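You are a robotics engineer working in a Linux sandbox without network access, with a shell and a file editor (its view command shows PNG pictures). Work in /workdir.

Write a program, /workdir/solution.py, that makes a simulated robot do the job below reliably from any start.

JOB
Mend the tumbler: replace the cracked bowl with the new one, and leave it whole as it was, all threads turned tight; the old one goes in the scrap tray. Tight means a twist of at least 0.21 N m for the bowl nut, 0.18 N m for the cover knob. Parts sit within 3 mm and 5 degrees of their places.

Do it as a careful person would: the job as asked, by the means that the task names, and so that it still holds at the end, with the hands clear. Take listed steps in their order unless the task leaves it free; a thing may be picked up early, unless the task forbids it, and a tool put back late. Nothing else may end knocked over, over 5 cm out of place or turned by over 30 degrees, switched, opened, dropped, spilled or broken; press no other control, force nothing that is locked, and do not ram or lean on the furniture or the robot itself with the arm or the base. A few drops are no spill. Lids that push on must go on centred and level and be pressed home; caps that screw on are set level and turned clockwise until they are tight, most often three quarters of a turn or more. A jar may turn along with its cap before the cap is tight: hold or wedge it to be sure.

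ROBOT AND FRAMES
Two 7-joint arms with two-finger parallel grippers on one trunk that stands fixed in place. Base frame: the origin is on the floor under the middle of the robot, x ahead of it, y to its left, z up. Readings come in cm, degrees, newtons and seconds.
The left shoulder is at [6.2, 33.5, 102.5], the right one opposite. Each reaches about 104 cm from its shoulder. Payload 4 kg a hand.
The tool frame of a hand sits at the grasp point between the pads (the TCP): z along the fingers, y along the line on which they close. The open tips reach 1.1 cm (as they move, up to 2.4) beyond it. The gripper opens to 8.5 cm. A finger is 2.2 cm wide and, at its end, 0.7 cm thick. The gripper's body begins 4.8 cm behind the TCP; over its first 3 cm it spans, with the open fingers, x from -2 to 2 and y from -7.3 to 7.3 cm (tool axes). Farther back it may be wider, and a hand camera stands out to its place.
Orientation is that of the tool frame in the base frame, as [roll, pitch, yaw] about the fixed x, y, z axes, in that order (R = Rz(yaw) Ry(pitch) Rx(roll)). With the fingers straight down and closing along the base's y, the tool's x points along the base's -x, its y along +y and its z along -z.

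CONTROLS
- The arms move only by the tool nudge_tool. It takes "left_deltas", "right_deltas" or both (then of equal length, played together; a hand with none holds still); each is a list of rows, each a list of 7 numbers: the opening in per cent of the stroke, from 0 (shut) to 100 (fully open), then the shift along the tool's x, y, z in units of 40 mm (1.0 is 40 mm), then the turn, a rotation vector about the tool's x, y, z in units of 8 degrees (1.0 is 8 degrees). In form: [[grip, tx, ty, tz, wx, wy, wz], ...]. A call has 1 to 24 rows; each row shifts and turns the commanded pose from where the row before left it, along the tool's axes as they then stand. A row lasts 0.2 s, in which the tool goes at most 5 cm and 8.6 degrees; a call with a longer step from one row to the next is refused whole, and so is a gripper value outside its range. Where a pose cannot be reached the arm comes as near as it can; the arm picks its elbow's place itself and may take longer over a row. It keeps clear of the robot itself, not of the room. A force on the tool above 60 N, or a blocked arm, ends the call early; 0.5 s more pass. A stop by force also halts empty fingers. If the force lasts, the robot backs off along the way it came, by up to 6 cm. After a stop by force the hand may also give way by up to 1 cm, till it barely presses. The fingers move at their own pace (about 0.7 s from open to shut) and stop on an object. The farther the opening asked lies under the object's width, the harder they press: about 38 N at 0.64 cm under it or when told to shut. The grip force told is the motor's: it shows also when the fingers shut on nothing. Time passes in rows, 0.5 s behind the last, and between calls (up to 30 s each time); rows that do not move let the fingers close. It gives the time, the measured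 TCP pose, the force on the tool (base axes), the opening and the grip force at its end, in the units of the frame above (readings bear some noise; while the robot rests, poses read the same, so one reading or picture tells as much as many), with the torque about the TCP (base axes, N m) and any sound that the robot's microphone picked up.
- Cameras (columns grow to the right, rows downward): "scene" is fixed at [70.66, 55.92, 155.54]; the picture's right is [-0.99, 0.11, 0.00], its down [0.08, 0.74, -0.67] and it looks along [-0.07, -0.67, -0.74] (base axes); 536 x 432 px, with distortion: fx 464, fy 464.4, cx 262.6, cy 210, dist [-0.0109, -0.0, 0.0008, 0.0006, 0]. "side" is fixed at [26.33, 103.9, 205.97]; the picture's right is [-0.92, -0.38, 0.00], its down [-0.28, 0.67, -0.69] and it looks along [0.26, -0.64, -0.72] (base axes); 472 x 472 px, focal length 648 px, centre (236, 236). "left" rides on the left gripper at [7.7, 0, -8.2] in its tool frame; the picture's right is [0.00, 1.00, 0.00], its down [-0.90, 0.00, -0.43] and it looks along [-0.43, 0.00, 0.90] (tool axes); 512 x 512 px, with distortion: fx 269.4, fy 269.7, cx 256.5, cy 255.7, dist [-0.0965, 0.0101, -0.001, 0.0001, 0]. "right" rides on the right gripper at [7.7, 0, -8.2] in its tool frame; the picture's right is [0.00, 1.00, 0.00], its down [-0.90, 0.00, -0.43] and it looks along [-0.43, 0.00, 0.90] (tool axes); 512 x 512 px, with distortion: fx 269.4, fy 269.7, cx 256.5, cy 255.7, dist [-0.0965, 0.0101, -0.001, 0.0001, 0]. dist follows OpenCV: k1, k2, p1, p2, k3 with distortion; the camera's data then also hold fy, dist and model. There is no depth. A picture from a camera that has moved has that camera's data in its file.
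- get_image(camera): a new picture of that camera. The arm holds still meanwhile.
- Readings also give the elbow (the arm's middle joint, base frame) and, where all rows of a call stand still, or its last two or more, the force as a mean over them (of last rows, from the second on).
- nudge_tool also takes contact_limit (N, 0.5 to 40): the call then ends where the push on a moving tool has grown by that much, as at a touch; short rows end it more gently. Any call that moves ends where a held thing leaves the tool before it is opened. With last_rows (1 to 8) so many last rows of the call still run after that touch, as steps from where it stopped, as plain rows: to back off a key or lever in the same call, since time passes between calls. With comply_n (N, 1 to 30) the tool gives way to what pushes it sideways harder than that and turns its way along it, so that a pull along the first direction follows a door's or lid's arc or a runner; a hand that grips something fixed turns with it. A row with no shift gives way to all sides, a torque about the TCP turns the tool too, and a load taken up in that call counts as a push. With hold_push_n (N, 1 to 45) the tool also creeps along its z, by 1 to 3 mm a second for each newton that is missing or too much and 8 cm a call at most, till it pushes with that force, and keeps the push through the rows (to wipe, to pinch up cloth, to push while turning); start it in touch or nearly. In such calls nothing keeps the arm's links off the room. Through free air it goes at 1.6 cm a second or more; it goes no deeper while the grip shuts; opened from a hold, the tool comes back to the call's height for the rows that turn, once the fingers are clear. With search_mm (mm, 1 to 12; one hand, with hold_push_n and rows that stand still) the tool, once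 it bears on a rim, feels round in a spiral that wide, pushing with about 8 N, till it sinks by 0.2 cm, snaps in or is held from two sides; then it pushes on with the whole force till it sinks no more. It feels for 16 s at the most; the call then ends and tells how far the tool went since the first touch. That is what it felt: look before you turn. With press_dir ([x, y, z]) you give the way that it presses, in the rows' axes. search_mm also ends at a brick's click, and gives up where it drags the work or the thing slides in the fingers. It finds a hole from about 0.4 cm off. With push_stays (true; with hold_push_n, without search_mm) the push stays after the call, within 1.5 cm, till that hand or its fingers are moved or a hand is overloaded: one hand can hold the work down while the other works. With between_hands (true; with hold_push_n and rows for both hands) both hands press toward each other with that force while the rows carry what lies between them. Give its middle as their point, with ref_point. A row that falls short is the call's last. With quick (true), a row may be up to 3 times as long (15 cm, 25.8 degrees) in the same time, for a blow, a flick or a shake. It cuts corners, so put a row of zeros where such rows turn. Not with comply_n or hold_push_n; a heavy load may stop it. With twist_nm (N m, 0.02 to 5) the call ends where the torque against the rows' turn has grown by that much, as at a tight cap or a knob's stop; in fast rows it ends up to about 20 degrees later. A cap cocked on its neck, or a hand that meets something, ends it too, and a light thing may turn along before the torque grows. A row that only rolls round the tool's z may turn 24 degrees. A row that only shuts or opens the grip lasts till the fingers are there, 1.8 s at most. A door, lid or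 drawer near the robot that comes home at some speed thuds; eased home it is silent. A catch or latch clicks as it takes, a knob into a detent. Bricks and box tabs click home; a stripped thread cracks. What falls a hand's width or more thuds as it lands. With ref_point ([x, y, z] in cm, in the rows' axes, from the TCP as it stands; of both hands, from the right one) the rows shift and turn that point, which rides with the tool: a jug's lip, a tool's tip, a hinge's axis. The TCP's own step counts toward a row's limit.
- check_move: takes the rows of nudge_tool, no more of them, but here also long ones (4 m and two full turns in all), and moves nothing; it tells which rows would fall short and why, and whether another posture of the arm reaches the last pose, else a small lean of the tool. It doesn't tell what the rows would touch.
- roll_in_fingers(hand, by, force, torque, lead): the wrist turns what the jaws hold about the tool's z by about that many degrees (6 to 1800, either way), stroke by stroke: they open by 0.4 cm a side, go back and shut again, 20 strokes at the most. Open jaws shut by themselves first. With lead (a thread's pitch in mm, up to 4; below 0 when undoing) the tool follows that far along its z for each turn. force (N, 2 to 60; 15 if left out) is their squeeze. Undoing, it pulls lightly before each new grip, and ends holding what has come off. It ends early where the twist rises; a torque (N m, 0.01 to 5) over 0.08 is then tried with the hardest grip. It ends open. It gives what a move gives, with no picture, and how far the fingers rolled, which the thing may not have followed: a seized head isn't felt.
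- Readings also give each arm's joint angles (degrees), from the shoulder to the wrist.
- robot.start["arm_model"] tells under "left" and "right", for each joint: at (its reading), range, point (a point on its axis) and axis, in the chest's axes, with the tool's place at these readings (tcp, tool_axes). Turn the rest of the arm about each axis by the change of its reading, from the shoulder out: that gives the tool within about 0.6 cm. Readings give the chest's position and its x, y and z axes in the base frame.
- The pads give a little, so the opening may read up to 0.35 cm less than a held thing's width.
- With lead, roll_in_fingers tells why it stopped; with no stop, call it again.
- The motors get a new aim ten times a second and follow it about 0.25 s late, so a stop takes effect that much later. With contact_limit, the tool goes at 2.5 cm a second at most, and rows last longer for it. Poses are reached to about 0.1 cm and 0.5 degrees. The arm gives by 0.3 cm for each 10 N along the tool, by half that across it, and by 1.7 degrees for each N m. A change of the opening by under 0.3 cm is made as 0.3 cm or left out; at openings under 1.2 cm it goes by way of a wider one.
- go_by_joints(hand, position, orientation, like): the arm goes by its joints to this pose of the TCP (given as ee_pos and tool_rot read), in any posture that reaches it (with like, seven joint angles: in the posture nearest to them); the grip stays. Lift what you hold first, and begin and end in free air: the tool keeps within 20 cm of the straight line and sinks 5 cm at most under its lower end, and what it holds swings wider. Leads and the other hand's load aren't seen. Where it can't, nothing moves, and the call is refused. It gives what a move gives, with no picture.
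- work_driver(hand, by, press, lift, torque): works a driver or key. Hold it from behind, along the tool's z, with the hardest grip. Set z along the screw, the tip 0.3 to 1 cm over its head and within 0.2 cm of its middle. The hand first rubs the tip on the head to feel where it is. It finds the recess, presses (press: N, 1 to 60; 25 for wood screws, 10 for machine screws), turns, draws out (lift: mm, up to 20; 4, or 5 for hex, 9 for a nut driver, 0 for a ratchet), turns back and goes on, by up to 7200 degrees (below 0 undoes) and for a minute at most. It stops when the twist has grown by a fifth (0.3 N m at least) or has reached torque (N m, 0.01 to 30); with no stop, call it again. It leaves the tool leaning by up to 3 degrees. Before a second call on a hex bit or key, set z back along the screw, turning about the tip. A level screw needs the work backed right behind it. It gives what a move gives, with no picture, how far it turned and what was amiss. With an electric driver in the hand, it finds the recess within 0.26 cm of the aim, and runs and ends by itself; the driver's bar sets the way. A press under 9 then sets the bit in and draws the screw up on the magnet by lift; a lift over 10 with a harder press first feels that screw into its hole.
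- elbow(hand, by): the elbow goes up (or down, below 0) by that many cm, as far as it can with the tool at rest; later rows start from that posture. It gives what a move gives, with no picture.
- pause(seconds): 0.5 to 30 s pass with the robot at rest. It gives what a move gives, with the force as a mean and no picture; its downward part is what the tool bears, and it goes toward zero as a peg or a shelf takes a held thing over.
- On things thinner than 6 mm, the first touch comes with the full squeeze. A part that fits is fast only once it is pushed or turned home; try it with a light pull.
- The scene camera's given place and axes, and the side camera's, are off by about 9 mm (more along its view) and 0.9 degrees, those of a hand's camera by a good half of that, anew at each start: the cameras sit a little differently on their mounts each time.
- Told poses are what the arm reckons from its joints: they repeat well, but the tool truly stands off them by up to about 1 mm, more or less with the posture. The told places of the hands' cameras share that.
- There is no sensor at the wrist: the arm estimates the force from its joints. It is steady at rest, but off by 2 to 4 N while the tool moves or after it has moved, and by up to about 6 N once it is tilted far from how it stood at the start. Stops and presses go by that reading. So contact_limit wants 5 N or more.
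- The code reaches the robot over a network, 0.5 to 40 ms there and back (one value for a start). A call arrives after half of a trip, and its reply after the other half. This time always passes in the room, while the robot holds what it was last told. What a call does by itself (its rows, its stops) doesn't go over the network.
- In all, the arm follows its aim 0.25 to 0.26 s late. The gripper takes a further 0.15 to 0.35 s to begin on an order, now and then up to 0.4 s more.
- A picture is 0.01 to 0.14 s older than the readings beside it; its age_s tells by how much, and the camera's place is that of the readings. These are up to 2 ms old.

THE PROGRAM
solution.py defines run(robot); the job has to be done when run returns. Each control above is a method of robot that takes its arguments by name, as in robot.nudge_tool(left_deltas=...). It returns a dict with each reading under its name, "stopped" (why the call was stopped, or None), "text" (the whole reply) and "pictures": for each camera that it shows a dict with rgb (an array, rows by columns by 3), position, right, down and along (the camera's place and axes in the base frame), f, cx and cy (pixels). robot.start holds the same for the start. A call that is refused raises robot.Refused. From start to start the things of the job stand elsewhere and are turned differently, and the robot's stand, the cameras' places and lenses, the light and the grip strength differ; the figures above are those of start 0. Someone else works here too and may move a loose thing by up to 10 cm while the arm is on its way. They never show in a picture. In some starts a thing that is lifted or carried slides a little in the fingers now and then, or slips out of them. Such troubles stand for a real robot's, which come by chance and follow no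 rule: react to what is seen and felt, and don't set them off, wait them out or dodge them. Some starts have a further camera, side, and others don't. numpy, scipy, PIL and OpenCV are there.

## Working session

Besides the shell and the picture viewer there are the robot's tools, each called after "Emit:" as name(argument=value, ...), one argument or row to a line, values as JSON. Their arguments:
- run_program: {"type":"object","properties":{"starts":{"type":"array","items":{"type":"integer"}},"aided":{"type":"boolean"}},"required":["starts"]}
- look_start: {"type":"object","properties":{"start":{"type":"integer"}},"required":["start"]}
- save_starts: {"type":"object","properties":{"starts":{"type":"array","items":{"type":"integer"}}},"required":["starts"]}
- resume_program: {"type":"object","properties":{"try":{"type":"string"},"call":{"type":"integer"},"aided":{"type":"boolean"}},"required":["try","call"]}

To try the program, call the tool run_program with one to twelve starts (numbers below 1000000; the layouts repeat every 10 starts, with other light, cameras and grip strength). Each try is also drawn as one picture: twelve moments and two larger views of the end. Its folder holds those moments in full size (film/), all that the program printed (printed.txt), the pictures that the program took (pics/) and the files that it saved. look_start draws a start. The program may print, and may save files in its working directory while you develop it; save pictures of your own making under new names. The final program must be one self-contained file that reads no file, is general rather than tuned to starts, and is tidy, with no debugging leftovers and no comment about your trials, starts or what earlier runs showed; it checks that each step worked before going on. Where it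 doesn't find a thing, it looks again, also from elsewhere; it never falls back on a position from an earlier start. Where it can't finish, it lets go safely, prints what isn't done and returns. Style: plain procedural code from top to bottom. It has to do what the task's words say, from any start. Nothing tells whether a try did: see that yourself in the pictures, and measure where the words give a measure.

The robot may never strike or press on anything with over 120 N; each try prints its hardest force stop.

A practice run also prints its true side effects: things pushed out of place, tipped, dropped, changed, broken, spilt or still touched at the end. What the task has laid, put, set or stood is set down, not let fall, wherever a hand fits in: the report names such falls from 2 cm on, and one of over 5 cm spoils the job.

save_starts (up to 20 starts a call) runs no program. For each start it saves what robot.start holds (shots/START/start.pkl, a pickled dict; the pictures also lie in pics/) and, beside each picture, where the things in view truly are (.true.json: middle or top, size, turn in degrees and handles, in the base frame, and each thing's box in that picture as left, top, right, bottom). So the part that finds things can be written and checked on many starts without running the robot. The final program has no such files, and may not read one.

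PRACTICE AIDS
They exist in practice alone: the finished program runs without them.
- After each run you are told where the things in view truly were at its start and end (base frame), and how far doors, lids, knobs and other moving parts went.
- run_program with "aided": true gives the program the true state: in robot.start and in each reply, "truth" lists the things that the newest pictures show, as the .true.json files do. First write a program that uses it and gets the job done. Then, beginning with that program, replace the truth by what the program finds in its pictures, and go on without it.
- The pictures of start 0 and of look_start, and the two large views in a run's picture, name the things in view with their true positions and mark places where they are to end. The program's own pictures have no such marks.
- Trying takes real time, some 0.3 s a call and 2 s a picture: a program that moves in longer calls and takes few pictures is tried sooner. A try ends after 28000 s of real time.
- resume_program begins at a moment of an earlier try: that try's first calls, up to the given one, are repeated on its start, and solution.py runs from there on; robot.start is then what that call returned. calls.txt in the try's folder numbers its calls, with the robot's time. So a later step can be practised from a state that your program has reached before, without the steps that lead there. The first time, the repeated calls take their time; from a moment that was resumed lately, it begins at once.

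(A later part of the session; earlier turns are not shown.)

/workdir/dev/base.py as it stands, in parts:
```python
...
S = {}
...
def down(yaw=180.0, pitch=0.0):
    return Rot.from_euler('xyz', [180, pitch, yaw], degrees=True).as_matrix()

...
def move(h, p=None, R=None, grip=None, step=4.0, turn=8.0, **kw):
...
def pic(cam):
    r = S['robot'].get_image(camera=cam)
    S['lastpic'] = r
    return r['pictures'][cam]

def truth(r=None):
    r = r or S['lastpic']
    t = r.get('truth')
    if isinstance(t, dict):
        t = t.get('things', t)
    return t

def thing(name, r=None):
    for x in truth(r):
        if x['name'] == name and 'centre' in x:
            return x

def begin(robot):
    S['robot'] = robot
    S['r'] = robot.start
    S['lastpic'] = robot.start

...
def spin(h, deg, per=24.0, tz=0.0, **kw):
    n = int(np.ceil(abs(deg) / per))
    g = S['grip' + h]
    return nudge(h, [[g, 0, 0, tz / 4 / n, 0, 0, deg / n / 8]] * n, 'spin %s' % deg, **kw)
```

Emit:
resume_program(
  try="004_start0",
  call=45,
  aided=true,
)

```text
start 0: the program ran to its end; ended at 332 s after 43 calls; force stops 0; side effects: vibe nut is still touched; picture: runs/005_start0/film.png
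truly, at the start (base frame, cm): vibratory tumbler base middle [68.4, -13.6, 84.3], turned -85.0 degrees; new bowl middle [63.5, -35.1, 78.4], turned -175.0 degrees; tumbler cover middle [68.4, -13.6, 91.7], turned -85.0 degrees; cover knob middle [68.4, -13.6, 94.4], turned -85.0 degrees; cracked bowl middle [68.4, -13.6, 87.0], turned -85.0 degrees; scrap tray top [63.1, 14.2, 74.4], turned -96.0 degrees; scrap tray middle [63.1, 14.2, 75.3], turned -96.0 degrees; tumbler parts board middle [66.6, -44.8, 74.4], turned -87.0 degrees
truly, at the end (base frame, cm): vibratory tumbler base middle [68.4, -13.6, 84.3], turned -85.0 degrees; new bowl middle [63.5, -35.1, 78.4], turned -175.0 degrees; spacer washer middle [68.4, -13.6, 89.5], turned -85.0 degrees; tumbler cover middle [69.9, -53.0, 76.7], turned -85.0 degrees; bowl nut middle [68.4, -13.6, 90.9], turned 53.0 degrees; cover knob middle [57.0, -51.9, 75.8], turned -79.0 degrees; cracked bowl middle [68.4, -13.6, 87.0], turned -85.0 degrees; scrap tray top [63.1, 14.2, 74.4], turned -96.0 degrees; scrap tray middle [63.1, 14.2, 75.3], turned -96.0 degrees; tumbler leaflet middle [101.8, -15.1, 87.3], turned -109.0 degrees; tumbler parts board middle [66.6, -44.8, 74.4], turned -87.0 degrees
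.0, 3.0, 0.9] yaw -85.0 tilt 0 [89.1, 90.0]
   T bowl nut [68.4, -13.6, 90.7] [3.0, 3.0, 1.4] yaw -104.0 tilt 0 [90.0, 91.4]
   T cracked bowl [68.4, -13.6, 87.0] [15.3, 15.3, 7.0] yaw -85.0 tilt 0 [83.5, 90.5]
spin -280 t 304.2 p [68.38, -13.6, 92.55] r [180.0, -0.2, 140.5] F [-0.9, 3.4, 0.2] T [-0.12, 0.12, 0.05] w 2.96 g 37.8 j [3.0, 61.8, -52.9, 40.9, 44.5, 90.6, 106.0] stop None
   T vibratory tumbler base [68.4, -13.6, 84.3] [14.0, 14.0, 20.6] yaw -85.0 tilt 0 [74.0, 94.6]
   T spacer washer [68.4, -13.6, 89.5] [3.0, 3.0, 0.9] yaw -85.0 tilt 0 [89.1, 90.0]
   T bowl nut [68.4, -13.6, 90.7] [3.0, 3.0, 1.4] yaw 173.0 tilt 0 [90.0, 91.4]
   T cracked bowl [68.4, -13.6, 87.0] [15.3, 15.3, 7.0] yaw -85.0 tilt 0 [83.5, 90.5]
grip 44 t 305.9 p [68.42, -13.69, 92.55] r [-179.9, 0.0, 140.2] F [1.2, 0.9, -0.4] T [-0.29, 0.22, 0.13] w 3.77 g 0.1 j [3.1, 61.8, -52.6, 40.9, 44.4, 90.5, 105.8] stop None
spin 300 t 311.3 p [68.41, -13.66, 92.47] r [-179.8, -0.1, -159.9] F [0.2, 1.0, -0.9] T [-0.22, 0.03, 0.11] w 3.77 g 0.2 j [36.3, 63.7, 70.2, 44.0, -57.8, 96.2, -155.1] stop None
grip 20 t 312.6 p [68.4, -13.67, 92.45] r [-179.9, -0.1, -159.8] F [0.6, 1.6, -0.3] T [-0.26, 0.13, 0.12] w 2.96 g 37.5 j [36.2, 63.7, 70.0, 44.0, -57.7, 96.2, -155.0] stop None
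spin -300 t 318.0 p [68.4, -13.61, 92.51] r [180.0, 0.1, 140.6] F [-1.8, 3.3, -0.5] T [-0.01, -0.05, 0.04] w 2.96 g 37.9 j [4.8, 59.5, -43.5, 41.6, 36.5, 87.9, 108.6] stop None
   T vibratory tumbler base [68.4, -13.6, 84.3] [14.0, 14.0, 20.6] yaw -85.0 tilt 0 [74.0, 94.6]
   T bowl nut [68.4, -13.6, 90.8] [3.0, 3.0, 1.4] yaw 113.0 tilt 0 [90.1, 91.5]
grip 44 t 319.6 p [68.45, -13.66, 92.61] r [-180.0, 0.1, 140.1] F [1.2, 0.5, -0.7] T [-0.15, 0.2, 0.02] w 3.71 g 0.0 j [4.8, 59.5, -43.3, 41.3, 36.4, 88.1, 108.3] stop None
spin 300 t 325.0 p [68.46, -13.71, 92.66] r [-179.8, 0.0, -160.2] F [-0.1, 0.7, -0.3] T [-0.07, 0.08, 0.08] w 3.71 g 0.0 j [35.4, 62.1, 64.9, 43.8, -53.2, 94.4, -156.6] stop None
grip 20 t 326.1 p [68.43, -13.66, 92.65] r [-179.8, 0.0, -160.1] F [-0.3, 0.8, -0.1] T [0.03, 0.17, 0.02] w 2.99 g 37.7 j [35.4, 62.1, 64.7, 43.8, -53.1, 94.4, -156.6] stop None
spin -300 t 331.5 p [68.42, -13.63, 92.72] r [180.0, 0.0, 140.1] F [0.4, 0.2, -3.3] T [0.17, 0.1, 0.19] w 2.99 g 37.7 j [2.9, 61.8, -53.3, 40.9, 44.9, 90.7, 105.5] stop None
   T vibratory tumbler base [68.4, -13.6, 84.3] [14.0, 14.0, 20.6] yaw -85.0 tilt 0 [74.0, 94.6]
   T bowl nut [68.4, -13.6, 90.9] [3.0, 3.0, 1.4] yaw 53.0 tilt 0 [90.2, 91.6]
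```

```bash
cd /workdir; d=$(ls -d runs/* | tail -1); cat $d/printed.txt | head -c 6000; ls $d/pics | grep png
```

```text
elbow t 273.2 p [68.4, -13.51, 97.46] r [179.9, -0.1, 180.0] F [0.7, 0.8, -0.1] T [-0.16, 0.23, 0.11] w 4.69 g 0.1 j [14.5, 54.3, -10.1, 33.8, 8.1, 92.3, 159.9] stop None
   > right hand out of reach, approached as far as the arm can: row 1
spin 300 t 278.8 p [68.37, -13.52, 97.45] r [-180.0, 0.2, -120.1] F [0.5, -0.6, 0.2] T [0.07, 0.05, 0.14] w 4.28 g 0.1 j [27.2, 55.2, 37.0, 35.8, -29.9, 94.5, -126.6] stop None
   > right joints allow a turn about the tool's z of: [50.0, -320.0]
move->[ 68.4 -13.6  92.5] t 280.1 p [68.41, -13.66, 92.45] r [180.0, -0.3, -119.9] F [0.3, -0.2, 0.4] T [0.06, 0.12, 0.09] w 4.28 g 0.1 j [29.3, 56.8, 38.9, 43.1, -31.6, 87.6, -123.7] stop None
grip 20 t 281.5 p [68.41, -13.67, 92.5] r [180.0, -0.3, -119.9] F [0.6, 0.2, 0.2] T [0.02, 0.17, 0.11] w 2.96 g 37.9 j [29.3, 56.8, 39.0, 43.2, -31.5, 87.5, -123.7] stop None
spin -5 t 282.3 p [68.41, -13.67, 92.5] r [180.0, -0.3, -114.8] F [-0.2, 1.1, 1.1] T [-0.23, 0.08, 0.1] w 2.96 g 38.1 j [29.1, 56.6, 38.0, 43.2, -30.8, 87.3, -118.9] stop None
spin -5 t 283.0 p [68.42, -13.67, 92.5] r [180.0, -0.3, -109.8] F [0.0, 0.4, 0.8] T [-0.11, 0.07, 0.09] w 2.96 g 37.8 j [28.8, 56.5, 37.1, 43.2, -30.0, 87.1, -114.3] stop None
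spin -5 t 283.7 p [68.42, -13.67, 92.5] r [180.0, -0.3, -105.0] F [-0.6, 0.9, 1.4] T [-0.22, 0.15, 0.18] w 2.96 g 38.0 j [28.6, 56.3, 36.2, 43.2, -29.2, 86.9, -109.7] stop None
spin -5 t 284.5 p [68.42, -13.67, 92.5] r [-180.0, -0.3, -99.9] F [0.3, -0.4, 0.3] T [-0.04, 0.1, 0.03] w 2.96 g 37.9 j [28.4, 56.2, 35.3, 43.2, -28.4, 86.7, -104.9] stop None
spin -5 t 285.2 p [68.43, -13.67, 92.5] r [-180.0, -0.3, -94.7] F [1.4, -0.3, 0.0] T [-0.01, 0.27, 0.08] w 2.96 g 37.1 j [28.1, 56.0, 34.3, 43.3, -27.6, 86.5, -100.1] stop None
spin -5 t 285.9 p [68.43, -13.67, 92.5] r [-179.9, -0.3, -90.0] F [1.3, 0.2, 0.6] T [-0.06, 0.19, 0.01] w 2.96 g 38.1 j [27.9, 55.9, 33.5, 43.3, -26.9, 86.2, -95.7] stop None
spin -5 t 286.7 p [68.43, -13.67, 92.5] r [180.0, -0.3, -84.8] F [0.3, 0.4, 0.3] T [-0.08, -0.03, -0.01] w 2.96 g 37.7 j [27.6, 55.7, 32.5, 43.3, -26.1, 86.0, -90.8] stop None
spin -5 t 287.4 p [68.44, -13.67, 92.5] r [180.0, -0.3, -79.6] F [-0.5, -0.2, -0.3] T [-0.01, -0.05, 0.15] w 2.96 g 37.8 j [27.3, 55.6, 31.5, 43.3, -25.3, 85.8, -85.9] stop None
spin -5 t 288.1 p [68.44, -13.67, 92.5] r [180.0, -0.3, -74.9] F [1.0, 1.6, 1.1] T [-0.25, 0.22, 0.13] w 2.96 g 37.7 j [27.0, 55.5, 30.6, 43.3, -24.5, 85.7, -81.5] stop None
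spin -5 t 288.9 p [68.44, -13.67, 92.5] r [180.0, -0.3, -70.0] F [0.4, 0.8, 1.3] T [-0.03, 0.09, 0.04] w 2.96 g 38.0 j [26.8, 55.4, 29.6, 43.3, -23.8, 85.5, -76.8] stop None
   T vibratory tumbler base [68.4, -13.6, 84.3] [14.0, 14.0, 20.6] yaw -85.0 tilt 0 [74.0, 94.6]
   T spacer washer [68.4, -13.6, 89.5] [3.0, 3.0, 0.9] yaw -85.0 tilt 0 [89.1, 90.0]
   T bowl nut [68.4, -13.6, 90.7] [3.0, 3.0, 1.4] yaw -35.0 tilt 0 [90.0, 91.4]
   T cracked bowl [68.4, -13.6, 87.0] [15.3, 15.3, 7.0] yaw -85.0 tilt 0 [83.5, 90.5]
spin 5 t 289.6 p [68.44, -13.67, 92.5] r [180.0, -0.2, -74.9] F [0.6, 1.0, 0.2] T [-0.11, 0.18, 0.02] w 2.96 g 37.6 j [26.9, 55.5, 30.4, 43.2, -24.5, 85.7, -81.6] stop None
spin 5 t 290.4 p [68.44, -13.68, 92.5] r [-180.0, -0.2, -79.9] F [-0.7, 0.4, 1.3] T [-0.16, 0.12, 0.03] w 2.96 g 38.0 j [27.2, 55.6, 31.2, 43.2, -25.1, 85.9, -86.2] stop None
spin 5 t 291.1 p [68.43, -13.68, 92.5] r [180.0, -0.2, -84.7] F [-0.2, 0.9, 0.6] T [-0.11, 0.05, 0.08] w 2.96 g 37.9 j [27.4, 55.7, 32.0, 43.2, -25.8, 86.0, -90.8] stop None
spin 5 t 291.8 p [68.43, -13.68, 92.5] r [-180.0, -0.2, -89.7] F [1.7, 0.8, 1.4] T [-0.15, 0.4, 0.06] w 2.96 g 37.5 j [27.6, 55.8, 32.7, 43.2, -26.4, 86.2, -95.5] stop None
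spin 5 t 292.6 p [68.43, -13.68, 92.5] r [-180.0, -0.2, -94.6] F [0.3, 0.3, 0.8] T [0.02, 0.14, 0.06] w 2.96 g 37.3 j [27.8, 55.9, 33.5, 43.2, -27.1, 86.3, -100.2] stop None
spin 5 t 293.3 p [68.42, -13.68, 92.5] r [-180.0, -0.2, -99.7] F [-0.3, 0.1, 1.1] T [-0.06, -0.05, 0.13] w 2.96 g 37.8 j [28.0, 56.0, 34.3, 43.2, -27.7, 86.5, -105.0] stop None
spin 5 t 294.0 p [68.42, -13.68, 92.5] r [180.0, -0.2, -104.9] F [0.2, 0.7, 1.2] T [-0.15, 0.15, 0.09] w 2.96 g 37.8 j [28.3, 56.1, 35.1, 43.2, -28.4, 86.7, -109.9] stop None
spin 5 t 294.8 p [68.42, -13.67, 92.49] r [180.0, -0.2, -109.7] F [0.3, -0.1, -0.4] T [-0.1, -0.02, 0.17] w 2.96 g 38.7 j [28.5, 56.3, 35.9, 43.2, -29.0, 86.8, -114.5] stop None
spin 5 t 295.5 p [68.41, -13.67, 92.49] r [-180.0, -0.2, -114.5] F [-0.5, 0.8, 0.4] T [-0.28, 0.01, 0.14] w 2.96 g 37.8 j [28.7, 56.4, 36.6, 43.2, -29.6, 87.0, -119.1] stop None
spin 5 t 296.2 p [68.41, -13.67, 92.49] r [-180.0, -0.2, -119.5] F [0.7, 0.0, -0.5] T [0.02, 0.26, 0.12] w 2.96 g 37.5 j [28.9, 56.5, 37.4, 43.2, -30.2, 87.2, -123.8] stop None
spin 5 t 297.0 p [68.41, -13.67, 92.49] r [180.0, -0.3, -124.5] F [0.4, -0.4, 1.4] T [0.03, 0.26, 0.25] w 2.96 g 37.5 j [29.1, 56.6, 38.1, 43.1, -30.9, 87.4, -128.6] stop None
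spin 5 t 297.7 p [68.4, -13.67, 92.49] r [180.0, -0.3, -129.5] F [0.6, 0.5, 0.5] T [0.14, 0.19, 0.21] w 2.96 g 38.0 j [29.3, 56.8, 38.8, 43.1, -31.5, 87.6, -133.4] stop None
spin 5 t 298.4 p [68.4, -13.66, 92.49] r [-180.0, -0.3, -134.2] F [0.9, -0.3, -0.3] T [0.1, 0.21, 0.31] w 2.96 g 38.3 j [29.5, 56.9, 39.5, 43.1, -32.1, 87.8, -137.9] stop None
spin 5 t 299.2 p [68.4, -13.66, 92.49] r [-180.0, -0.3, -139.3] F [0.4, 0.4, -0.5] T [-0.3, -0.05, 0.37] w 2.96 g 37.8 j [29.6, 57.0, 40.2, 43.1, -32.7, 88.0, -142.7] stop None
   T vibratory tumbler base [68.4, -13.6, 84.3] [14.0, 14.0, 20.6] yaw -85.0 tilt 0 [74.0, 94.6]
   T spacer washer [68.4, -13.6, 89.5] [3.0, 3.0, 0.9] yaw -85.0 tilt 0 [89.1, 90.0]
   T bowl nut [68.4, -13.6, 90.7] [3.0, 3.0, 1.4] yaw -104.0 tilt 0 [90.0, 91.4]
   T cracked bowl [68.4, -13.6, 87.0] [15.3, 15.3, 7.0] yaw -85.0 tilt 0 [83.5, 90.5]
spin -280 t 304.2 p [68.38, -13.6, 92.55] r [180.0, -0.2, 140.5] F [-0.9, 3.4, 0.2] T [-0.12, 0.12, 0.05] w 2.96 g 37.8 j [3.0, 61.8, -52.9, 40.9, 44.5, 90.6, 106.0] stop None
   T vibratory tumbler base [68.4, -13.6, 84.3] [14.0, 060_right.png
072_right.png
088_right.png
090_right.png
096_right.png
102_right.png
```

```bash
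cd /workdir; cat >> dev/base.py <<'EOF'

def keep(tag, cam='right'):
    p = pic(cam)
    r = S['r']
    S.setdefault('kept', []).append(dict(tag=tag, pic=p, read={k: v for k, v in r.items() if k not in ('pictures',)}, truth=truth()))
    pickle.dump(S['kept'], open('kept.pkl', 'wb'))
    return p
EOF
cat > dev/e5.py <<'EOF'
def run(robot):
    begin(robot)
    h = 'right'
    c = np.array(thing('cover knob')['centre'])
    move('left', [30, 42, 112], down())
    move(h, [55, -15, 112], down(180, 20))
    keep('s1')
    move(h, [55, -48, 112], down(160, 20))
    keep('s2')
    move(h, [c[0] - 3, c[1], 103], down(175, 25))
    keep('c0')
    move(h, [c[0], c[1], 99], down(170))
    keep('c1')
    for i in range(3):
        spin(h, 100)
        keep('c%d' % (i + 2))
    move(h, [c[0], c[1], 96.2], down(-130), grip=55)
    keep('c5')
EOF
cat dev/base.py dev/e5.py > solution.py
```

```text
(no output)
```

Emit:
run_program(
  starts=[0,1,2,3,4,5,6,7,8,9],
  aided=true,
)

```text
start 0: the program crashed; ended at 14 s after 9 calls; force stops 0; side effects: none; picture: runs/006_start0/film.png
truly, at the start (base frame, cm): vibratory tumbler base middle [68.4, -13.6, 84.3], turned -85.0 degrees; new bowl middle [63.5, -35.1, 78.4], turned -175.0 degrees; tumbler cover middle [68.4, -13.6, 91.7], turned -85.0 degrees; cover knob middle [68.4, -13.6, 94.4], turned -85.0 degrees; cracked bowl middle [68.4, -13.6, 87.0], turned -85.0 degrees; scrap tray top [63.1, 14.2, 74.4], turned -96.0 degrees; scrap tray middle [63.1, 14.2, 75.3], turned -96.0 degrees; tumbler parts board middle [66.6, -44.8, 74.4], turned -87.0 degrees
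truly, at the end (base frame, cm): vibratory tumbler base middle [68.4, -13.6, 84.3], turned -85.0 degrees; new bowl middle [63.5, -35.1, 78.4], turned -175.0 degrees; tumbler cover middle [68.4, -13.6, 91.7], turned -85.0 degrees; cover knob middle [68.4, -13.6, 94.4], turned -85.0 degrees; cracked bowl middle [68.4, -13.6, 87.0], turned -85.0 degrees; scrap tray top [63.1, 14.2, 74.4], turned -96.0 degrees; tumbler leaflet middle [101.8, -15.1, 87.3], turned -109.0 degrees; scrap tray middle [63.1, 14.2, 75.3], turned -96.0 degrees; tumbler parts board middle [66.6, -44.8, 74.4], turned -87.0 degrees
move->[ 30.  42. 112.] t 4.2 p [29.96, 42.05, 112.0] r [-179.7, 0.1, 179.9] F [-1.3, -0.1, 0.4] T [-0.01, -0.22, 0.11] w 8.53 g 0.0 j [56.1, -20.7, 53.0, 101.5, 16.1, 91.2, 175.4] stop None
move->[ 55. -15. 112.] t 6.5 p [55.06, -15.13, 111.92] r [-179.9, 20.1, -179.8] F [0.5, 0.2, -0.2] T [-0.01, 0.2, 0.02] w 8.53 g 0.0 j [-17.9, 31.5, -75.5, 77.1, 46.6, 81.6, 126.3] stop None
move->[ 55. -48. 112.] t 9.7 p [54.86, -47.83, 112.06] r [180.0, 19.9, 159.7] F [0.6, 0.0, -0.2] T [0.0, 0.13, 0.04] w 8.53 g 0.1 j [-63.2, 32.5, -83.1, 80.2, 44.1, 78.5, 143.2] stop None
move->[ 65.4 -13.6 103. ] t 13.0 p [65.24, -13.72, 102.99] r [179.9, 25.1, 174.8] F [0.4, -1.5, -0.6] T [0.27, 0.06, 0.1] w 8.53 g 0.0 j [-8.2, 43.0, -64.6, 75.2, 60.5, 72.0, 117.0] stop None
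move->[ 68.4 -13.6  99. ] t 14.4 p [68.38, -13.5, 99.01] r [180.0, 0.1, 170.4] F [0.4, 0.4, 1.0] T [-0.03, -0.03, 0.12] w 8.53 g 0.1 j [5.8, 61.3, -60.4, 29.9, 51.2, 101.5, 138.4] stop None
Traceback (most recent call last):
  File "solution.py", line 121, in run
    spin(h, 100)
    ~~~~^^^^^^^^
  File "solution.py", line 98, in spin
    g = S['grip' + h]
        ~^^^^^^^^^^^^
KeyError: 'gripright'

start 1: the program crashed; ended at 12 s after 9 calls; force stops 0; side effects: none; picture: runs/006_start1/film.png
truly, at the start (base frame, cm): vibratory tumbler base middle [70.2, -12.2, 84.3], turned -34.0 degrees; new bowl middle [58.8, -52.4, 78.4], turned 60.0 degrees; tumbler cover middle [70.2, -12.2, 91.7], turned -34.0 degrees; cover knob middle [70.2, -12.2, 94.4], turned -34.0 degrees; cracked bowl middle [70.2, -12.2, 87.0], turned -34.0 degrees; scrap tray top [70.6, 15.6, 74.4], turned -86.0 degrees
truly, at the end (base frame, cm): vibratory tumbler base middle [70.2, -12.2, 84.3], turned -34.0 degrees; new bowl middle [58.8, -52.4, 78.4], turned 60.0 degrees; tumbler cover middle [70.2, -12.2, 91.7], turned -34.0 degrees; cover knob middle [70.2, -12.2, 94.4], turned -34.0 degrees; cracked bowl middle [70.2, -12.2, 87.0], turned -34.0 degrees; scrap tray top [70.6, 15.6, 74.4], turned -86.0 degrees; tumbler leaflet middle [101.4, -20.9, 87.3], turned -97.0 degrees; scrap tray middle [70.6, 15.6, 75.3], turned -86.0 degrees; tumbler parts board middle [68.2, -42.9, 74.4], turned -88.0 degrees
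move->[ 30.  42. 112.] t 2.5 p [30.03, 42.02, 111.96] r [-179.7, 0.0, -180.0] F [1.0, 0.0, -0.8] T [0.01, 0.27, 0.09] w 8.51 g 0.1 j [56.6, -20.6, 53.4, 101.3, 16.1, 91.3, 175.4] stop None
move->[ 55. -15. 112.] t 4.1 p [54.93, -14.93, 111.93] r [-179.6, 19.6, -179.7] F [-1.0, 3.4, 0.7] T [-0.32, -0.09, -0.08] w 8.51 g 0.0 j [-15.1, 28.3, -67.9, 76.5, 41.2, 79.3, 129.8] stop None
move->[ 55. -48. 112.] t 7.2 p [54.98, -47.97, 111.87] r [179.6, 20.1, 159.8] F [-0.3, 0.8, 0.5] T [0.14, 0.08, 0.06] w 8.51 g 0.1 j [-61.7, 27.2, -73.0, 80.5, 35.6, 73.2, 149.6] stop None
move->[ 67.2 -12.2 103. ] t 10.5 p [67.21, -12.34, 103.11] r [180.0, 25.0, 175.0] F [-0.7, 1.4, 2.6] T [-0.27, 0.25, -0.11] w 8.51 g 0.1 j [-2.6, 42.5, -56.0, 69.7, 55.5, 70.3, 121.5] stop None
move->[ 70.2 -12.2  99. ] t 12.1 p [70.24, -12.21, 98.98] r [179.9, 0.1, 169.8] F [1.4, 1.3, 1.5] T [-0.08, 0.33, 0.06] w 8.51 g 0.0 j [12.7, 64.6, -52.2, 15.1, 47.8, 105.5, 144.8] stop None
Traceback (most recent call last):
  File "solution.py", line 121, in run
    spin(h, 100)
    ~~~~^^^^^^^^
  File "solution.py", line 98, in spin
    g = S['grip' + h]
        ~^^^^^^^^^^^^
KeyError: 'gripright'

start 2: the program crashed; ended at 13 s after 9 calls; force stops 0; side effects: none; picture: runs/006_start2/film.png
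truly, at the start (base frame, cm): vibratory tumbler base middle [66.4, -14.6, 84.3], turned -105.0 degrees; new bowl middle [73.7, -40.1, 78.4], turned 81.0 degrees; tumbler cover middle [66.4, -14.6, 91.7], turned -105.0 degrees; cover knob middle [66.4, -14.6, 94.4], turned -105.0 degrees; cracked bowl middle [66.4, -14.6, 87.0], turned -105.0 degrees; scrap tray top [71.1, 11.3, 74.4], turned -77.0 degrees
truly, at the end (base frame, cm): vibratory tumbler base middle [66.4, -14.6, 84.3], turned -105.0 degrees; new bowl middle [73.7, -40.1, 78.4], turned 81.0 degrees; tumbler cover middle [66.4, -14.6, 91.7], turned -105.0 degrees; cover knob middle [66.4, -14.6, 94.4], turned -105.0 degrees; cracked bowl middle [66.4, -14.6, 87.0], turned -105.0 degrees; scrap tray top [71.1, 11.3, 74.4], turned -77.0 degrees; scrap tray middle [71.1, 11.3, 75.3], turned -77.0 degrees; tumbler parts board middle [72.9, -42.8, 74.4], turned -81.0 degrees; tumbler leaflet middle [106.3, -9.3, 87.3], turned -84.0 degrees
move->[ 30.  42. 112.] t 2.7 p [30.01, 42.0, 111.99] r [-179.7, 0.0, -180.0] F [-0.7, 0.7, 1.7] T [-0.07, -0.08, 0.08] w 8.52 g 0.1 j [56.5, -20.6, 53.3, 101.3, 16.1, 91.3, 175.4] stop None
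move->[ 55. -15. 112.] t 4.2 p [54.95, -14.99, 111.98] r [-179.8, 19.7, 179.9] F [-1.4, 0.4, 0.4] T [-0.22, -0.34, -0.06] w 8.52 g 0.1 j [-17.7, 32.7, -77.4, 76.5, 48.1, 83.4, 125.0] stop None
move->[ 55. -48. 112.] t 7.3 p [55.09, -47.9, 111.89] r [179.6, 20.2, 159.8] F [-0.9, -0.5, 0.1] T [-0.01, -0.46, -0.02] w 8.52 g 0.1 j [-63.6, 34.5, -85.9, 80.4, 46.7, 79.3, 141.8] stop None
move->[ 63.4 -14.6 103. ] t 10.5 p [63.28, -14.8, 103.0] r [-179.8, 25.1, 175.3] F [-0.9, -0.7, -1.7] T [-0.03, -0.34, -0.03] w 8.52 g 0.1 j [-12.1, 42.1, -68.9, 80.1, 61.8, 72.1, 114.8] stop None
move->[ 66.4 -14.6  99. ] t 12.6 p [66.4, -14.54, 98.99] r [180.0, -0.1, 169.9] F [0.7, 0.4, -0.4] T [-0.09, -0.09, -0.09] w 8.52 g 0.0 j [0.8, 59.1, -64.2, 39.8, 51.4, 99.0, 133.4] stop None
Traceback (most recent call last):
  File "solution.py", line 121, in run
    spin(h, 100)
    ~~~~^^^^^^^^
  File "solution.py", line 98, in spin
    g = S['grip' + h]
        ~^^^^^^^^^^^^
KeyError: 'gripright'

start 3: the program crashed; ended at 13 s after 9 calls; force stops 0; side effects: none; picture: runs/006_start3/film.png
truly, at the start (base frame, cm): vibratory tumbler base middle [69.8, -11.2, 84.3], turned -93.0 degrees; new bowl middle [59.2, -40.2, 78.4], turned 66.0 degrees; tumbler cover middle [69.8, -11.2, 91.7], turned -93.0 degrees; cover knob middle [69.8, -11.2, 94.4], turned -93.0 degrees; cracked bowl middle [69.8, -11.2, 87.0], turned -93.0 degrees; scrap tray top [64.3, 13.8, 74.4], turned -86.0 degrees; scrap tray middle [64.3, 13.8, 75.3], turned -86.0 degrees
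truly, at the end (base frame, cm): vibratory tumbler base middle [69.8, -11.2, 84.3], turned -93.0 degrees; new bowl middle [59.2, -40.2, 78.4], turned 66.0 degrees; tumbler cover middle [69.8, -11.2, 91.7], turned -93.0 degrees; cover knob middle [69.8, -11.2, 94.4], turned -93.0 degrees; cracked bowl middle [69.8, -11.2, 87.0], turned -93.0 degrees; scrap tray top [64.3, 13.8, 74.4], turned -86.0 degrees; tumbler leaflet middle [100.2, -12.7, 87.3], turned -82.0 degrees; scrap tray middle [64.3, 13.8, 75.3], turned -86.0 degrees; tumbler parts board middle [67.9, -38.3, 74.4], turned -85.0 degrees
move->[ 30.  42. 112.] t 4.3 p [30.03, 42.04, 111.92] r [-179.7, -0.1, 179.9] F [-1.3, 0.2, 2.0] T [-0.02, -0.1, 0.21] w 8.53 g 0.1 j [56.7, -20.6, 53.5, 101.4, 16.1, 91.2, 175.5] stop None
move->[ 55. -15. 112.] t 5.8 p [54.95, -14.91, 111.93] r [-179.6, 19.6, -179.9] F [-0.5, 0.5, -0.8] T [-0.01, -0.24, 0.1] w 8.53 g 0.0 j [-15.1, 28.5, -68.2, 76.5, 41.6, 79.5, 129.4] stop None
move->[ 55. -48. 112.] t 8.2 p [55.08, -48.15, 111.93] r [179.4, 20.3, 159.9] F [-0.1, -1.6, -2.2] T [0.19, -0.11, 0.13] w 8.53 g 0.1 j [-62.2, 27.5, -73.4, 80.4, 35.7, 73.0, 150.0] stop None
move->[ 66.8 -11.2 103. ] t 10.8 p [66.84, -11.13, 102.82] r [-179.4, 24.7, 175.0] F [-1.2, -0.4, -0.2] T [0.13, -0.34, 0.14] w 8.53 g 0.0 j [-0.9, 43.4, -56.6, 68.8, 56.7, 72.0, 120.0] stop None
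move->[ 69.8 -11.2  99. ] t 12.5 p [69.78, -11.17, 99.03] r [179.3, 0.2, 170.2] F [0.8, -0.4, -0.2] T [0.02, 0.03, 0.06] w 8.53 g 0.0 j [12.5, 64.0, -53.8, 17.4, 48.2, 104.5, 143.1] stop None
Traceback (most recent call last):
  File "solution.py", line 121, in run
    spin(h, 100)
    ~~~~^^^^^^^^
  File "solution.py", line 98, in spin
    g = S['grip' + h]
        ~^^^^^^^^^^^^
KeyError: 'gripright'

start 4: the program crashed; ended at 10 s after 9 calls; force stops 0; side effects: none; picture: runs/006_start4/film.png
truly, at the start (base frame, cm): vibratory tumbler base middle [62.0, -6.5, 84.3], turned -57.0 degrees; new bowl middle [58.9, -31.7, 78.4], turned -91.0 degrees; tumbler cover middle [62.0, -6.5, 91.7], turned -57.0 degrees; cover knob middle [62.0, -6.5, 94.4], turned -57.0 degrees; cracked bowl middle [62.0, -6.5, 87.0], turned -57.0 degrees; scrap tray top [63.6, 16.8, 74.4], turned -98.0 degrees
truly, at the end (base frame, cm): vibratory tumbler base middle [62.0, -6.5, 84.3], turned -57.0 degrees; new bowl middle [58.9, -31.7, 78.4], turned -91.0 degrees; tumbler cover middle [62.0, -6.5, 91.7], turned -57.0 degrees; cover knob middle [62.0, -6.5, 94.4], turned -57.0 degrees; cracked bowl middle [62.0, -6.5, 87.0], turned -57.0 degrees; scrap tray top [63.6, 16.8, 74.4], turned -98.0 degrees; scrap tray middle [63.6, 16.8, 75.3], turned -98.0 degrees; tumbler leaflet middle [94.1, 0.6, 87.3], turned -76.0 degrees; tumbler parts board middle [69.7, -38.4, 74.4], turned -89.0 degrees
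move->[ 30.  42. 112.] t 2.5 p [30.07, 41.99, 111.94] r [-179.7, -0.1, 180.0] F [1.8, -1.5, 0.5] T [0.31, 0.16, -0.01] w 8.53 g 0.0 j [56.5, -20.4, 53.5, 101.3, 15.9, 91.2, 175.5] stop None
move->[ 55. -15. 112.] t 3.9 p [55.02, -14.96, 111.9] r [179.9, 19.7, -180.0] F [0.1, 0.2, -1.5] T [-0.11, -0.08, -0.1] w 8.53 g 0.1 j [-11.3, 24.0, -56.9, 76.9, 33.8, 75.2, 134.8] stop None
move->[ 55. -48. 112.] t 6.3 p [54.99, -48.09, 112.11] r [179.9, 20.1, 160.3] F [0.7, 1.8, -1.9] T [-0.3, 0.0, -0.11] w 8.53 g 0.0 j [-54.3, 20.1, -54.6, 80.2, 23.1, 68.9, 159.7] stop None
move->[ 59.   -6.5 103. ] t 9.1 p [59.31, -6.57, 102.85] r [-179.8, 24.9, 174.4] F [1.2, -0.6, -1.1] T [0.02, 0.11, 0.0] w 8.53 g 0.1 j [7.4, 34.3, -47.2, 78.9, 48.7, 66.7, 112.0] stop None
move->[62.  -6.5 99. ] t 10.4 p [61.95, -6.46, 99.1] r [179.6, 0.1, 170.2] F [0.8, 0.4, 1.7] T [-0.07, 0.01, 0.11] w 8.53 g 0.0 j [9.9, 52.8, -48.0, 45.4, 36.2, 92.2, 128.3] stop None
Traceback (most recent call last):
  File "solution.py", line 121, in run
    spin(h, 100)
    ~~~~^^^^^^^^
  File "solution.py", line 98, in spin
    g = S['grip' + h]
        ~^^^^^^^^^^^^
KeyError: 'gripright'

start 5: the program crashed; ended at 12 s after 9 calls; force stops 0; side effects: none; picture: runs/006_start5/film.png
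truly, at the start (base frame, cm): vibratory tumbler base middle [68.0, -18.4, 84.3], turned -88.0 degrees; new bowl middle [65.5, -57.7, 78.4], turned 103.0 degrees; tumbler cover middle [68.0, -18.4, 91.7], turned -88.0 degrees; cover knob middle [68.0, -18.4, 94.4], turned -88.0 degrees; cracked bowl middle [68.0, -18.4, 87.0], turned -88.0 degrees; scrap tray top [75.5, 11.7, 74.4], turned -86.0 degrees
truly, at the end (base frame, cm): vibratory tumbler base middle [68.0, -18.4, 84.3], turned -88.0 degrees; new bowl middle [65.5, -57.7, 78.4], turned 103.0 degrees; tumbler cover middle [68.0, -18.4, 91.7], turned -88.0 degrees; cover knob middle [68.0, -18.4, 94.4], turned -88.0 degrees; cracked bowl middle [68.0, -18.4, 87.0], turned -88.0 degrees; scrap tray top [75.5, 11.7, 74.4], turned -86.0 degrees; tumbler parts board middle [73.5, -47.2, 74.4], turned -91.0 degrees; scrap tray middle [75.5, 11.7, 75.3], turned -86.0 degrees; tumbler leaflet middle [105.8, -23.4, 87.3], turned -93.0 degrees
move->[ 30.  42. 112.] t 3.9 p [29.94, 42.05, 112.03] r [-179.7, 0.1, 179.8] F [0.9, -0.6, -0.8] T [0.03, 0.1, -0.2] w 8.53 g 0.0 j [56.1, -20.7, 52.8, 101.4, 16.1, 91.3, 175.5] stop None
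move->[ 55. -15. 112.] t 5.5 p [55.05, -15.03, 111.93] r [-179.7, 19.7, 179.8] F [1.3, -1.4, -3.2] T [-0.06, -0.11, 0.15] w 8.53 g 0.0 j [156.4, -34.7, 94.5, 79.6, 51.4, 85.4, 123.2] stop None
move->[ 55. -48. 112.] t 8.1 p [55.05, -48.06, 111.88] r [179.4, 20.1, 160.1] F [1.2, 0.0, -2.0] T [-0.07, 0.08, -0.04] w 8.53 g 0.1 j [111.2, -38.7, 83.9, 83.5, 51.9, 83.4, 138.6] stop None
move->[ 65.  -18.4 103. ] t 10.6 p [65.07, -18.34, 102.87] r [-179.9, 25.0, 174.9] F [0.7, -2.1, -3.3] T [0.33, -0.18, 0.15] w 8.53 g 0.0 j [158.2, -45.1, 103.3, 82.4, 65.8, 73.7, 117.5] stop None
move->[ 68.  -18.4  99. ] t 12.2 p [67.98, -18.43, 98.98] r [-179.8, 0.0, 170.1] F [2.5, -1.1, 0.4] T [0.14, 0.19, 0.09] w 8.53 g 0.1 j [173.9, -60.9, 108.4, 40.8, 57.7, 100.9, 137.1] stop None
Traceback (most recent call last):
  File "solution.py", line 121, in run
    spin(h, 100)
    ~~~~^^^^^^^^
  File "solution.py", line 98, in spin
    g = S['grip' + h]
        ~^^^^^^^^^^^^
KeyError: 'gripright'

start 6: the program crashed; ended at 11 s after 9 calls; force stops 0; side effects: none; picture: runs/006_start6/film.png
truly, at the start (base frame, cm): vibratory tumbler base middle [68.3, -15.9, 84.3], turned -68.0 degrees; new bowl middle [63.3, -49.6, 78.4], turned 43.0 degrees; tumbler cover middle [68.3, -15.9, 91.7], turned -68.0 degrees; cover knob middle [68.3, -15.9, 94.4], turned -68.0 degrees; cracked bowl middle [68.3, -15.9, 87.0], turned -68.0 degrees; scrap tray top [72.9, 10.2, 74.4], turned -115.0 degrees
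truly, at the end (base frame, cm): vibratory tumbler base middle [68.3, -15.9, 84.3], turned -68.0 degrees; new bowl middle [63.3, -49.6, 78.4], turned 43.0 degrees; tumbler cover middle [68.3, -15.9, 91.7], turned -68.0 degrees; cover knob middle [68.3, -15.9, 94.4], turned -68.0 degrees; cracked bowl middle [68.3, -15.9, 87.0], turned -68.0 degrees; scrap tray top [72.9, 10.2, 74.4], turned -115.0 degrees; scrap tray middle [72.9, 10.2, 75.3], turned -115.0 degrees; tumbler parts board middle [72.7, -47.6, 74.4], turned -84.0 degrees; tumbler leaflet middle [105.9, -18.6, 87.3], turned -81.0 degrees
move->[ 30.  42. 112.] t 2.8 p [30.02, 42.03, 112.0] r [-179.6, 0.0, 179.9] F [-0.5, -0.1, -0.7] T [-0.05, 0.02, -0.01] w 8.51 g 0.1 j [56.4, -20.6, 53.3, 101.3, 16.0, 91.3, 175.6] stop None
move->[ 55. -15. 112.] t 4.4 p [54.98, -14.88, 111.93] r [-179.8, 19.6, -180.0] F [0.3, 0.5, 1.1] T [-0.24, 0.23, -0.09] w 8.51 g 0.0 j [-13.5, 26.4, -63.1, 76.5, 38.0, 77.6, 131.7] stop None
move->[ 55. -48. 112.] t 6.8 p [55.03, -48.09, 112.03] r [179.6, 20.4, 159.9] F [-1.0, 2.1, 1.0] T [-0.31, 0.03, -0.18] w 8.51 g 0.1 j [-59.3, 23.5, -65.0, 80.5, 29.5, 70.4, 154.4] stop None
move->[ 65.3 -15.9 103. ] t 9.9 p [65.24, -15.9, 102.83] r [180.0, 25.0, 175.1] F [0.8, -0.8, 1.1] T [0.08, 0.28, 0.03] w 8.51 g 0.2 j [-7.4, 37.1, -52.7, 77.4, 50.2, 64.3, 123.6] stop None
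move->[ 68.3 -15.9  99. ] t 11.3 p [68.29, -15.9, 99.14] r [180.0, -0.2, 170.1] F [0.4, 1.3, 0.4] T [-0.35, 0.15, 0.02] w 8.51 g 0.2 j [4.0, 58.2, -49.9, 32.8, 40.9, 98.6, 141.4] stop None
Traceback (most recent call last):
  File "solution.py", line 121, in run
    spin(h, 100)
    ~~~~^^^^^^^^
  File "solution.py", line 98, in spin
    g = S['grip' + h]
        ~^^^^^^^^^^^^
KeyError: 'gripright'

start 7: the program crashed; ended at 12 s after 9 calls; force stops 0; side effects: none; picture: runs/006_start7/film.png
truly, at the start (base frame, cm): vibratory tumbler base middle [61.5, -4.3, 84.3], turned -107.0 degrees; new bowl middle [63.0, -42.3, 78.4], turned -53.0 degrees; tumbler cover middle [61.5, -4.3, 91.7], turned -107.0 degrees; cover knob middle [61.5, -4.3, 94.4], turned -107.0 degrees; cracked bowl middle [61.5, -4.3, 87.0], turned -107.0 degrees; scrap tray top [63.5, 20.8, 74.4], turned -73.0 degrees; scrap tray middle [63.5, 20.8, 75.3], turned -73.0 degrees
truly, at the end (base frame, cm): vibratory tumbler base middle [61.5, -4.3, 84.3], turned -107.0 degrees; new bowl middle [63.0, -42.3, 78.4], turned -53.0 degrees; tumbler cover middle [61.5, -4.3, 91.7], turned -107.0 degrees; cover knob middle [61.5, -4.3, 94.4], turned -107.0 degrees; cracked bowl middle [61.5, -4.3, 87.0], turned -107.0 degrees; scrap tray top [63.5, 20.8, 74.4], turned -73.0 degrees; scrap tray middle [63.5, 20.8, 75.3], turned -73.0 degrees; tumbler leaflet middle [95.6, -5.2, 87.3], turned -88.0 degrees; tumbler parts board middle [67.0, -33.9, 74.4], turned -89.0 degrees
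move->[ 30.  42. 112.] t 4.2 p [30.09, 41.91, 112.05] r [-180.0, 0.0, 180.0] F [-0.7, -3.7, -1.3] T [0.54, 0.0, 0.0] w 8.53 g 0.0 j [-92.0, 36.6, -122.3, 98.7, 30.9, 101.2, 150.4] stop None
move->[ 55. -15. 112.] t 5.6 p [54.97, -14.95, 111.91] r [-180.0, 19.8, 180.0] F [1.3, 1.1, -0.3] T [-0.14, 0.04, -0.14] w 8.53 g 0.1 j [-10.8, 23.6, -55.8, 77.0, 33.2, 74.9, 135.1] stop None
move->[ 55. -48. 112.] t 8.0 p [55.02, -48.02, 112.1] r [179.8, 20.2, 160.3] F [0.0, 1.8, 0.7] T [-0.29, -0.11, -0.23] w 8.53 g 0.1 j [-53.6, 19.8, -53.4, 80.3, 22.3, 68.5, 160.2] stop None
move->[ 58.5  -4.3 103. ] t 11.0 p [58.79, -4.35, 102.81] r [-179.5, 25.1, 174.5] F [0.4, 1.7, -0.8] T [-0.36, -0.05, -0.36] w 8.53 g 0.0 j [11.4, 35.2, -46.0, 77.1, 49.3, 68.2, 110.0] stop None
move->[61.5 -4.3 99. ] t 12.3 p [61.48, -4.17, 99.09] r [179.6, -0.1, 170.3] F [0.3, 1.8, -0.7] T [-0.32, -0.17, -0.11] w 8.53 g 0.0 j [12.9, 53.7, -47.5, 43.0, 36.2, 93.2, 127.2] stop None
Traceback (most recent call last):
  File "solution.py", line 121, in run
    spin(h, 100)
    ~~~~^^^^^^^^
  File "solution.py", line 98, in spin
    g = S['grip' + h]
        ~^^^^^^^^^^^^
KeyError: 'gripright'

start 8: the program crashed; ended at 12 s after 9 calls; force stops 0; side effects: none; picture: runs/006_start8/film.png
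truly, at the start (base frame, cm): vibratory tumbler base middle [69.5, -13.2, 84.3], turned -88.0 degrees; new bowl middle [74.2, -36.9, 78.4], turned 132.0 degrees; tumbler cover middle [69.5, -13.2, 91.7], turned -88.0 degrees; cover knob middle [69.5, -13.2, 94.4], turned -88.0 degrees; cracked bowl middle [69.5, -13.2, 87.0], turned -88.0 degrees; scrap tray top [71.5, 10.7, 74.4], turned -83.0 degrees
truly, at the end (base frame, cm): vibratory tumbler base middle [69.5, -13.2, 84.3], turned -88.0 degrees; new bowl middle [74.2, -36.9, 78.4], turned 132.0 degrees; tumbler cover middle [69.5, -13.2, 91.7], turned -88.0 degrees; cover knob middle [69.5, -13.2, 94.4], turned -88.0 degrees; cracked bowl middle [69.5, -13.2, 87.0], turned -88.0 degrees; scrap tray top [71.5, 10.7, 74.4], turned -83.0 degrees; scrap tray middle [71.5, 10.7, 75.3], turned -83.0 degrees; tumbler leaflet middle [106.7, -19.8, 87.3], turned -90.0 degrees; tumbler parts board middle [72.9, -45.5, 74.4], turned -91.0 degrees
move->[ 30.  42. 112.] t 3.9 p [30.02, 42.0, 111.96] r [-179.8, 0.3, -180.0] F [-1.3, -0.8, -0.1] T [0.12, -0.01, -0.22] w 8.52 g 0.1 j [56.0, -20.7, 52.7, 101.5, 16.1, 91.0, 175.3] stop None
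move->[ 55. -15. 112.] t 5.2 p [55.02, -14.95, 111.94] r [180.0, 19.7, 179.9] F [-1.5, 1.1, 0.5] T [-0.2, -0.39, -0.32] w 8.52 g 0.1 j [-12.9, 25.5, -60.9, 76.7, 36.4, 76.6, 132.9] stop None
move->[ 55. -48. 112.] t 7.8 p [55.03, -48.1, 112.1] r [179.8, 20.2, 160.2] F [1.0, 0.9, -2.1] T [-0.13, -0.06, -0.06] w 8.52 g 0.0 j [-57.3, 22.2, -61.0, 80.2, 27.1, 70.0, 156.5] stop None
move->[ 66.5 -13.2 103. ] t 10.4 p [66.7, -13.26, 102.76] r [-179.8, 24.7, 174.8] F [2.2, 0.6, -1.2] T [-0.12, 0.06, -0.11] w 8.52 g 0.0 j [-1.4, 39.3, -49.0, 71.7, 49.6, 66.5, 123.8] stop None
move->[ 69.5 -13.2  99. ] t 11.9 p [69.4, -13.08, 99.15] r [179.8, 0.2, 170.3] F [-0.8, -0.2, -0.8] T [0.07, -0.18, -0.01] w 8.52 g 0.0 j [9.7, 61.1, -47.0, 23.5, 40.8, 101.6, 143.2] stop None
Traceback (most recent call last):
  File "solution.py", line 121, in run
    spin(h, 100)
    ~~~~^^^^^^^^
  File "solution.py", line 98, in spin
    g = S['grip' + h]
        ~^^^^^^^^^^^^
KeyError: 'gripright'

start 9: the program crashed; ended at 14 s after 9 calls; force stops 0; side effects: none; picture: runs/006_start9/film.png
truly, at the start (base frame, cm): vibratory tumbler base middle [67.9, -15.7, 84.3], turned -123.0 degrees; new bowl middle [65.0, -52.0, 78.4], turned -141.0 degrees; tumbler cover middle [67.9, -15.7, 91.7], turned -123.0 degrees; cover knob middle [67.9, -15.7, 94.4], turned -123.0 degrees; cracked bowl middle [67.9, -15.7, 87.0], turned -123.0 degrees; scrap tray top [75.4, 8.4, 74.4], turned -94.0 degrees
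truly, at the end (base frame, cm): vibratory tumbler base middle [67.9, -15.7, 84.3], turned -123.0 degrees; new bowl middle [65.0, -52.0, 78.4], turned -141.0 degrees; tumbler cover middle [67.9, -15.7, 91.7], turned -123.0 degrees; cover knob middle [67.9, -15.7, 94.4], turned -123.0 degrees; cracked bowl middle [67.9, -15.7, 87.0], turned -123.0 degrees; scrap tray top [75.4, 8.4, 74.4], turned -94.0 degrees; scrap tray middle [75.4, 8.4, 75.3], turned -94.0 degrees; tumbler parts board middle [72.5, -42.1, 74.4], turned -93.0 degrees; tumbler leaflet middle [105.5, -24.1, 87.3], turned -85.0 degrees
move->[ 30.  42. 112.] t 4.3 p [30.02, 41.97, 111.96] r [-180.0, 0.1, -179.9] F [-0.8, -2.8, 0.1] T [0.46, -0.04, 0.14] w 8.51 g 0.0 j [-91.4, 37.5, -122.9, 98.9, 31.5, 101.6, 149.3] stop None
move->[ 55. -15. 112.] t 5.9 p [55.02, -15.05, 111.99] r [-179.8, 20.1, 180.0] F [1.7, -0.6, 0.5] T [0.09, 0.16, 0.2] w 8.51 g 0.1 j [156.1, -33.0, 96.6, 80.0, 49.5, 83.5, 124.5] stop None
move->[ 55. -48. 112.] t 9.1 p [55.06, -47.89, 111.89] r [179.9, 19.9, 159.9] F [-0.7, 1.0, -1.4] T [-0.21, -0.22, 0.01] w 8.51 g 0.1 j [111.5, -36.7, 86.8, 83.2, 49.6, 82.0, 139.9] stop None
move->[ 64.9 -15.7 103. ] t 12.2 p [64.82, -15.77, 103.0] r [-180.0, 25.2, 174.9] F [2.1, 0.3, 0.4] T [-0.02, 0.08, 0.03] w 8.51 g 0.1 j [162.4, -43.8, 106.6, 81.1, 64.3, 73.0, 116.3] stop None
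move->[ 67.9 -15.7  99. ] t 14.5 p [67.64, -15.75, 99.33] r [179.9, 1.7, 170.5] F [-1.1, 2.2, -0.8] T [-0.57, -0.18, 0.12] w 8.51 g 0.1 j [175.4, -61.8, 102.9, 42.4, 62.7, 101.2, 133.0] stop None
Traceback (most recent call last):
  File "solution.py", line 121, in run
    spin(h, 100)
    ~~~~^^^^^^^^
  File "solution.py", line 98, in spin
    g = S['grip' + h]
        ~^^^^^^^^^^^^
KeyError: 'gripright'
```

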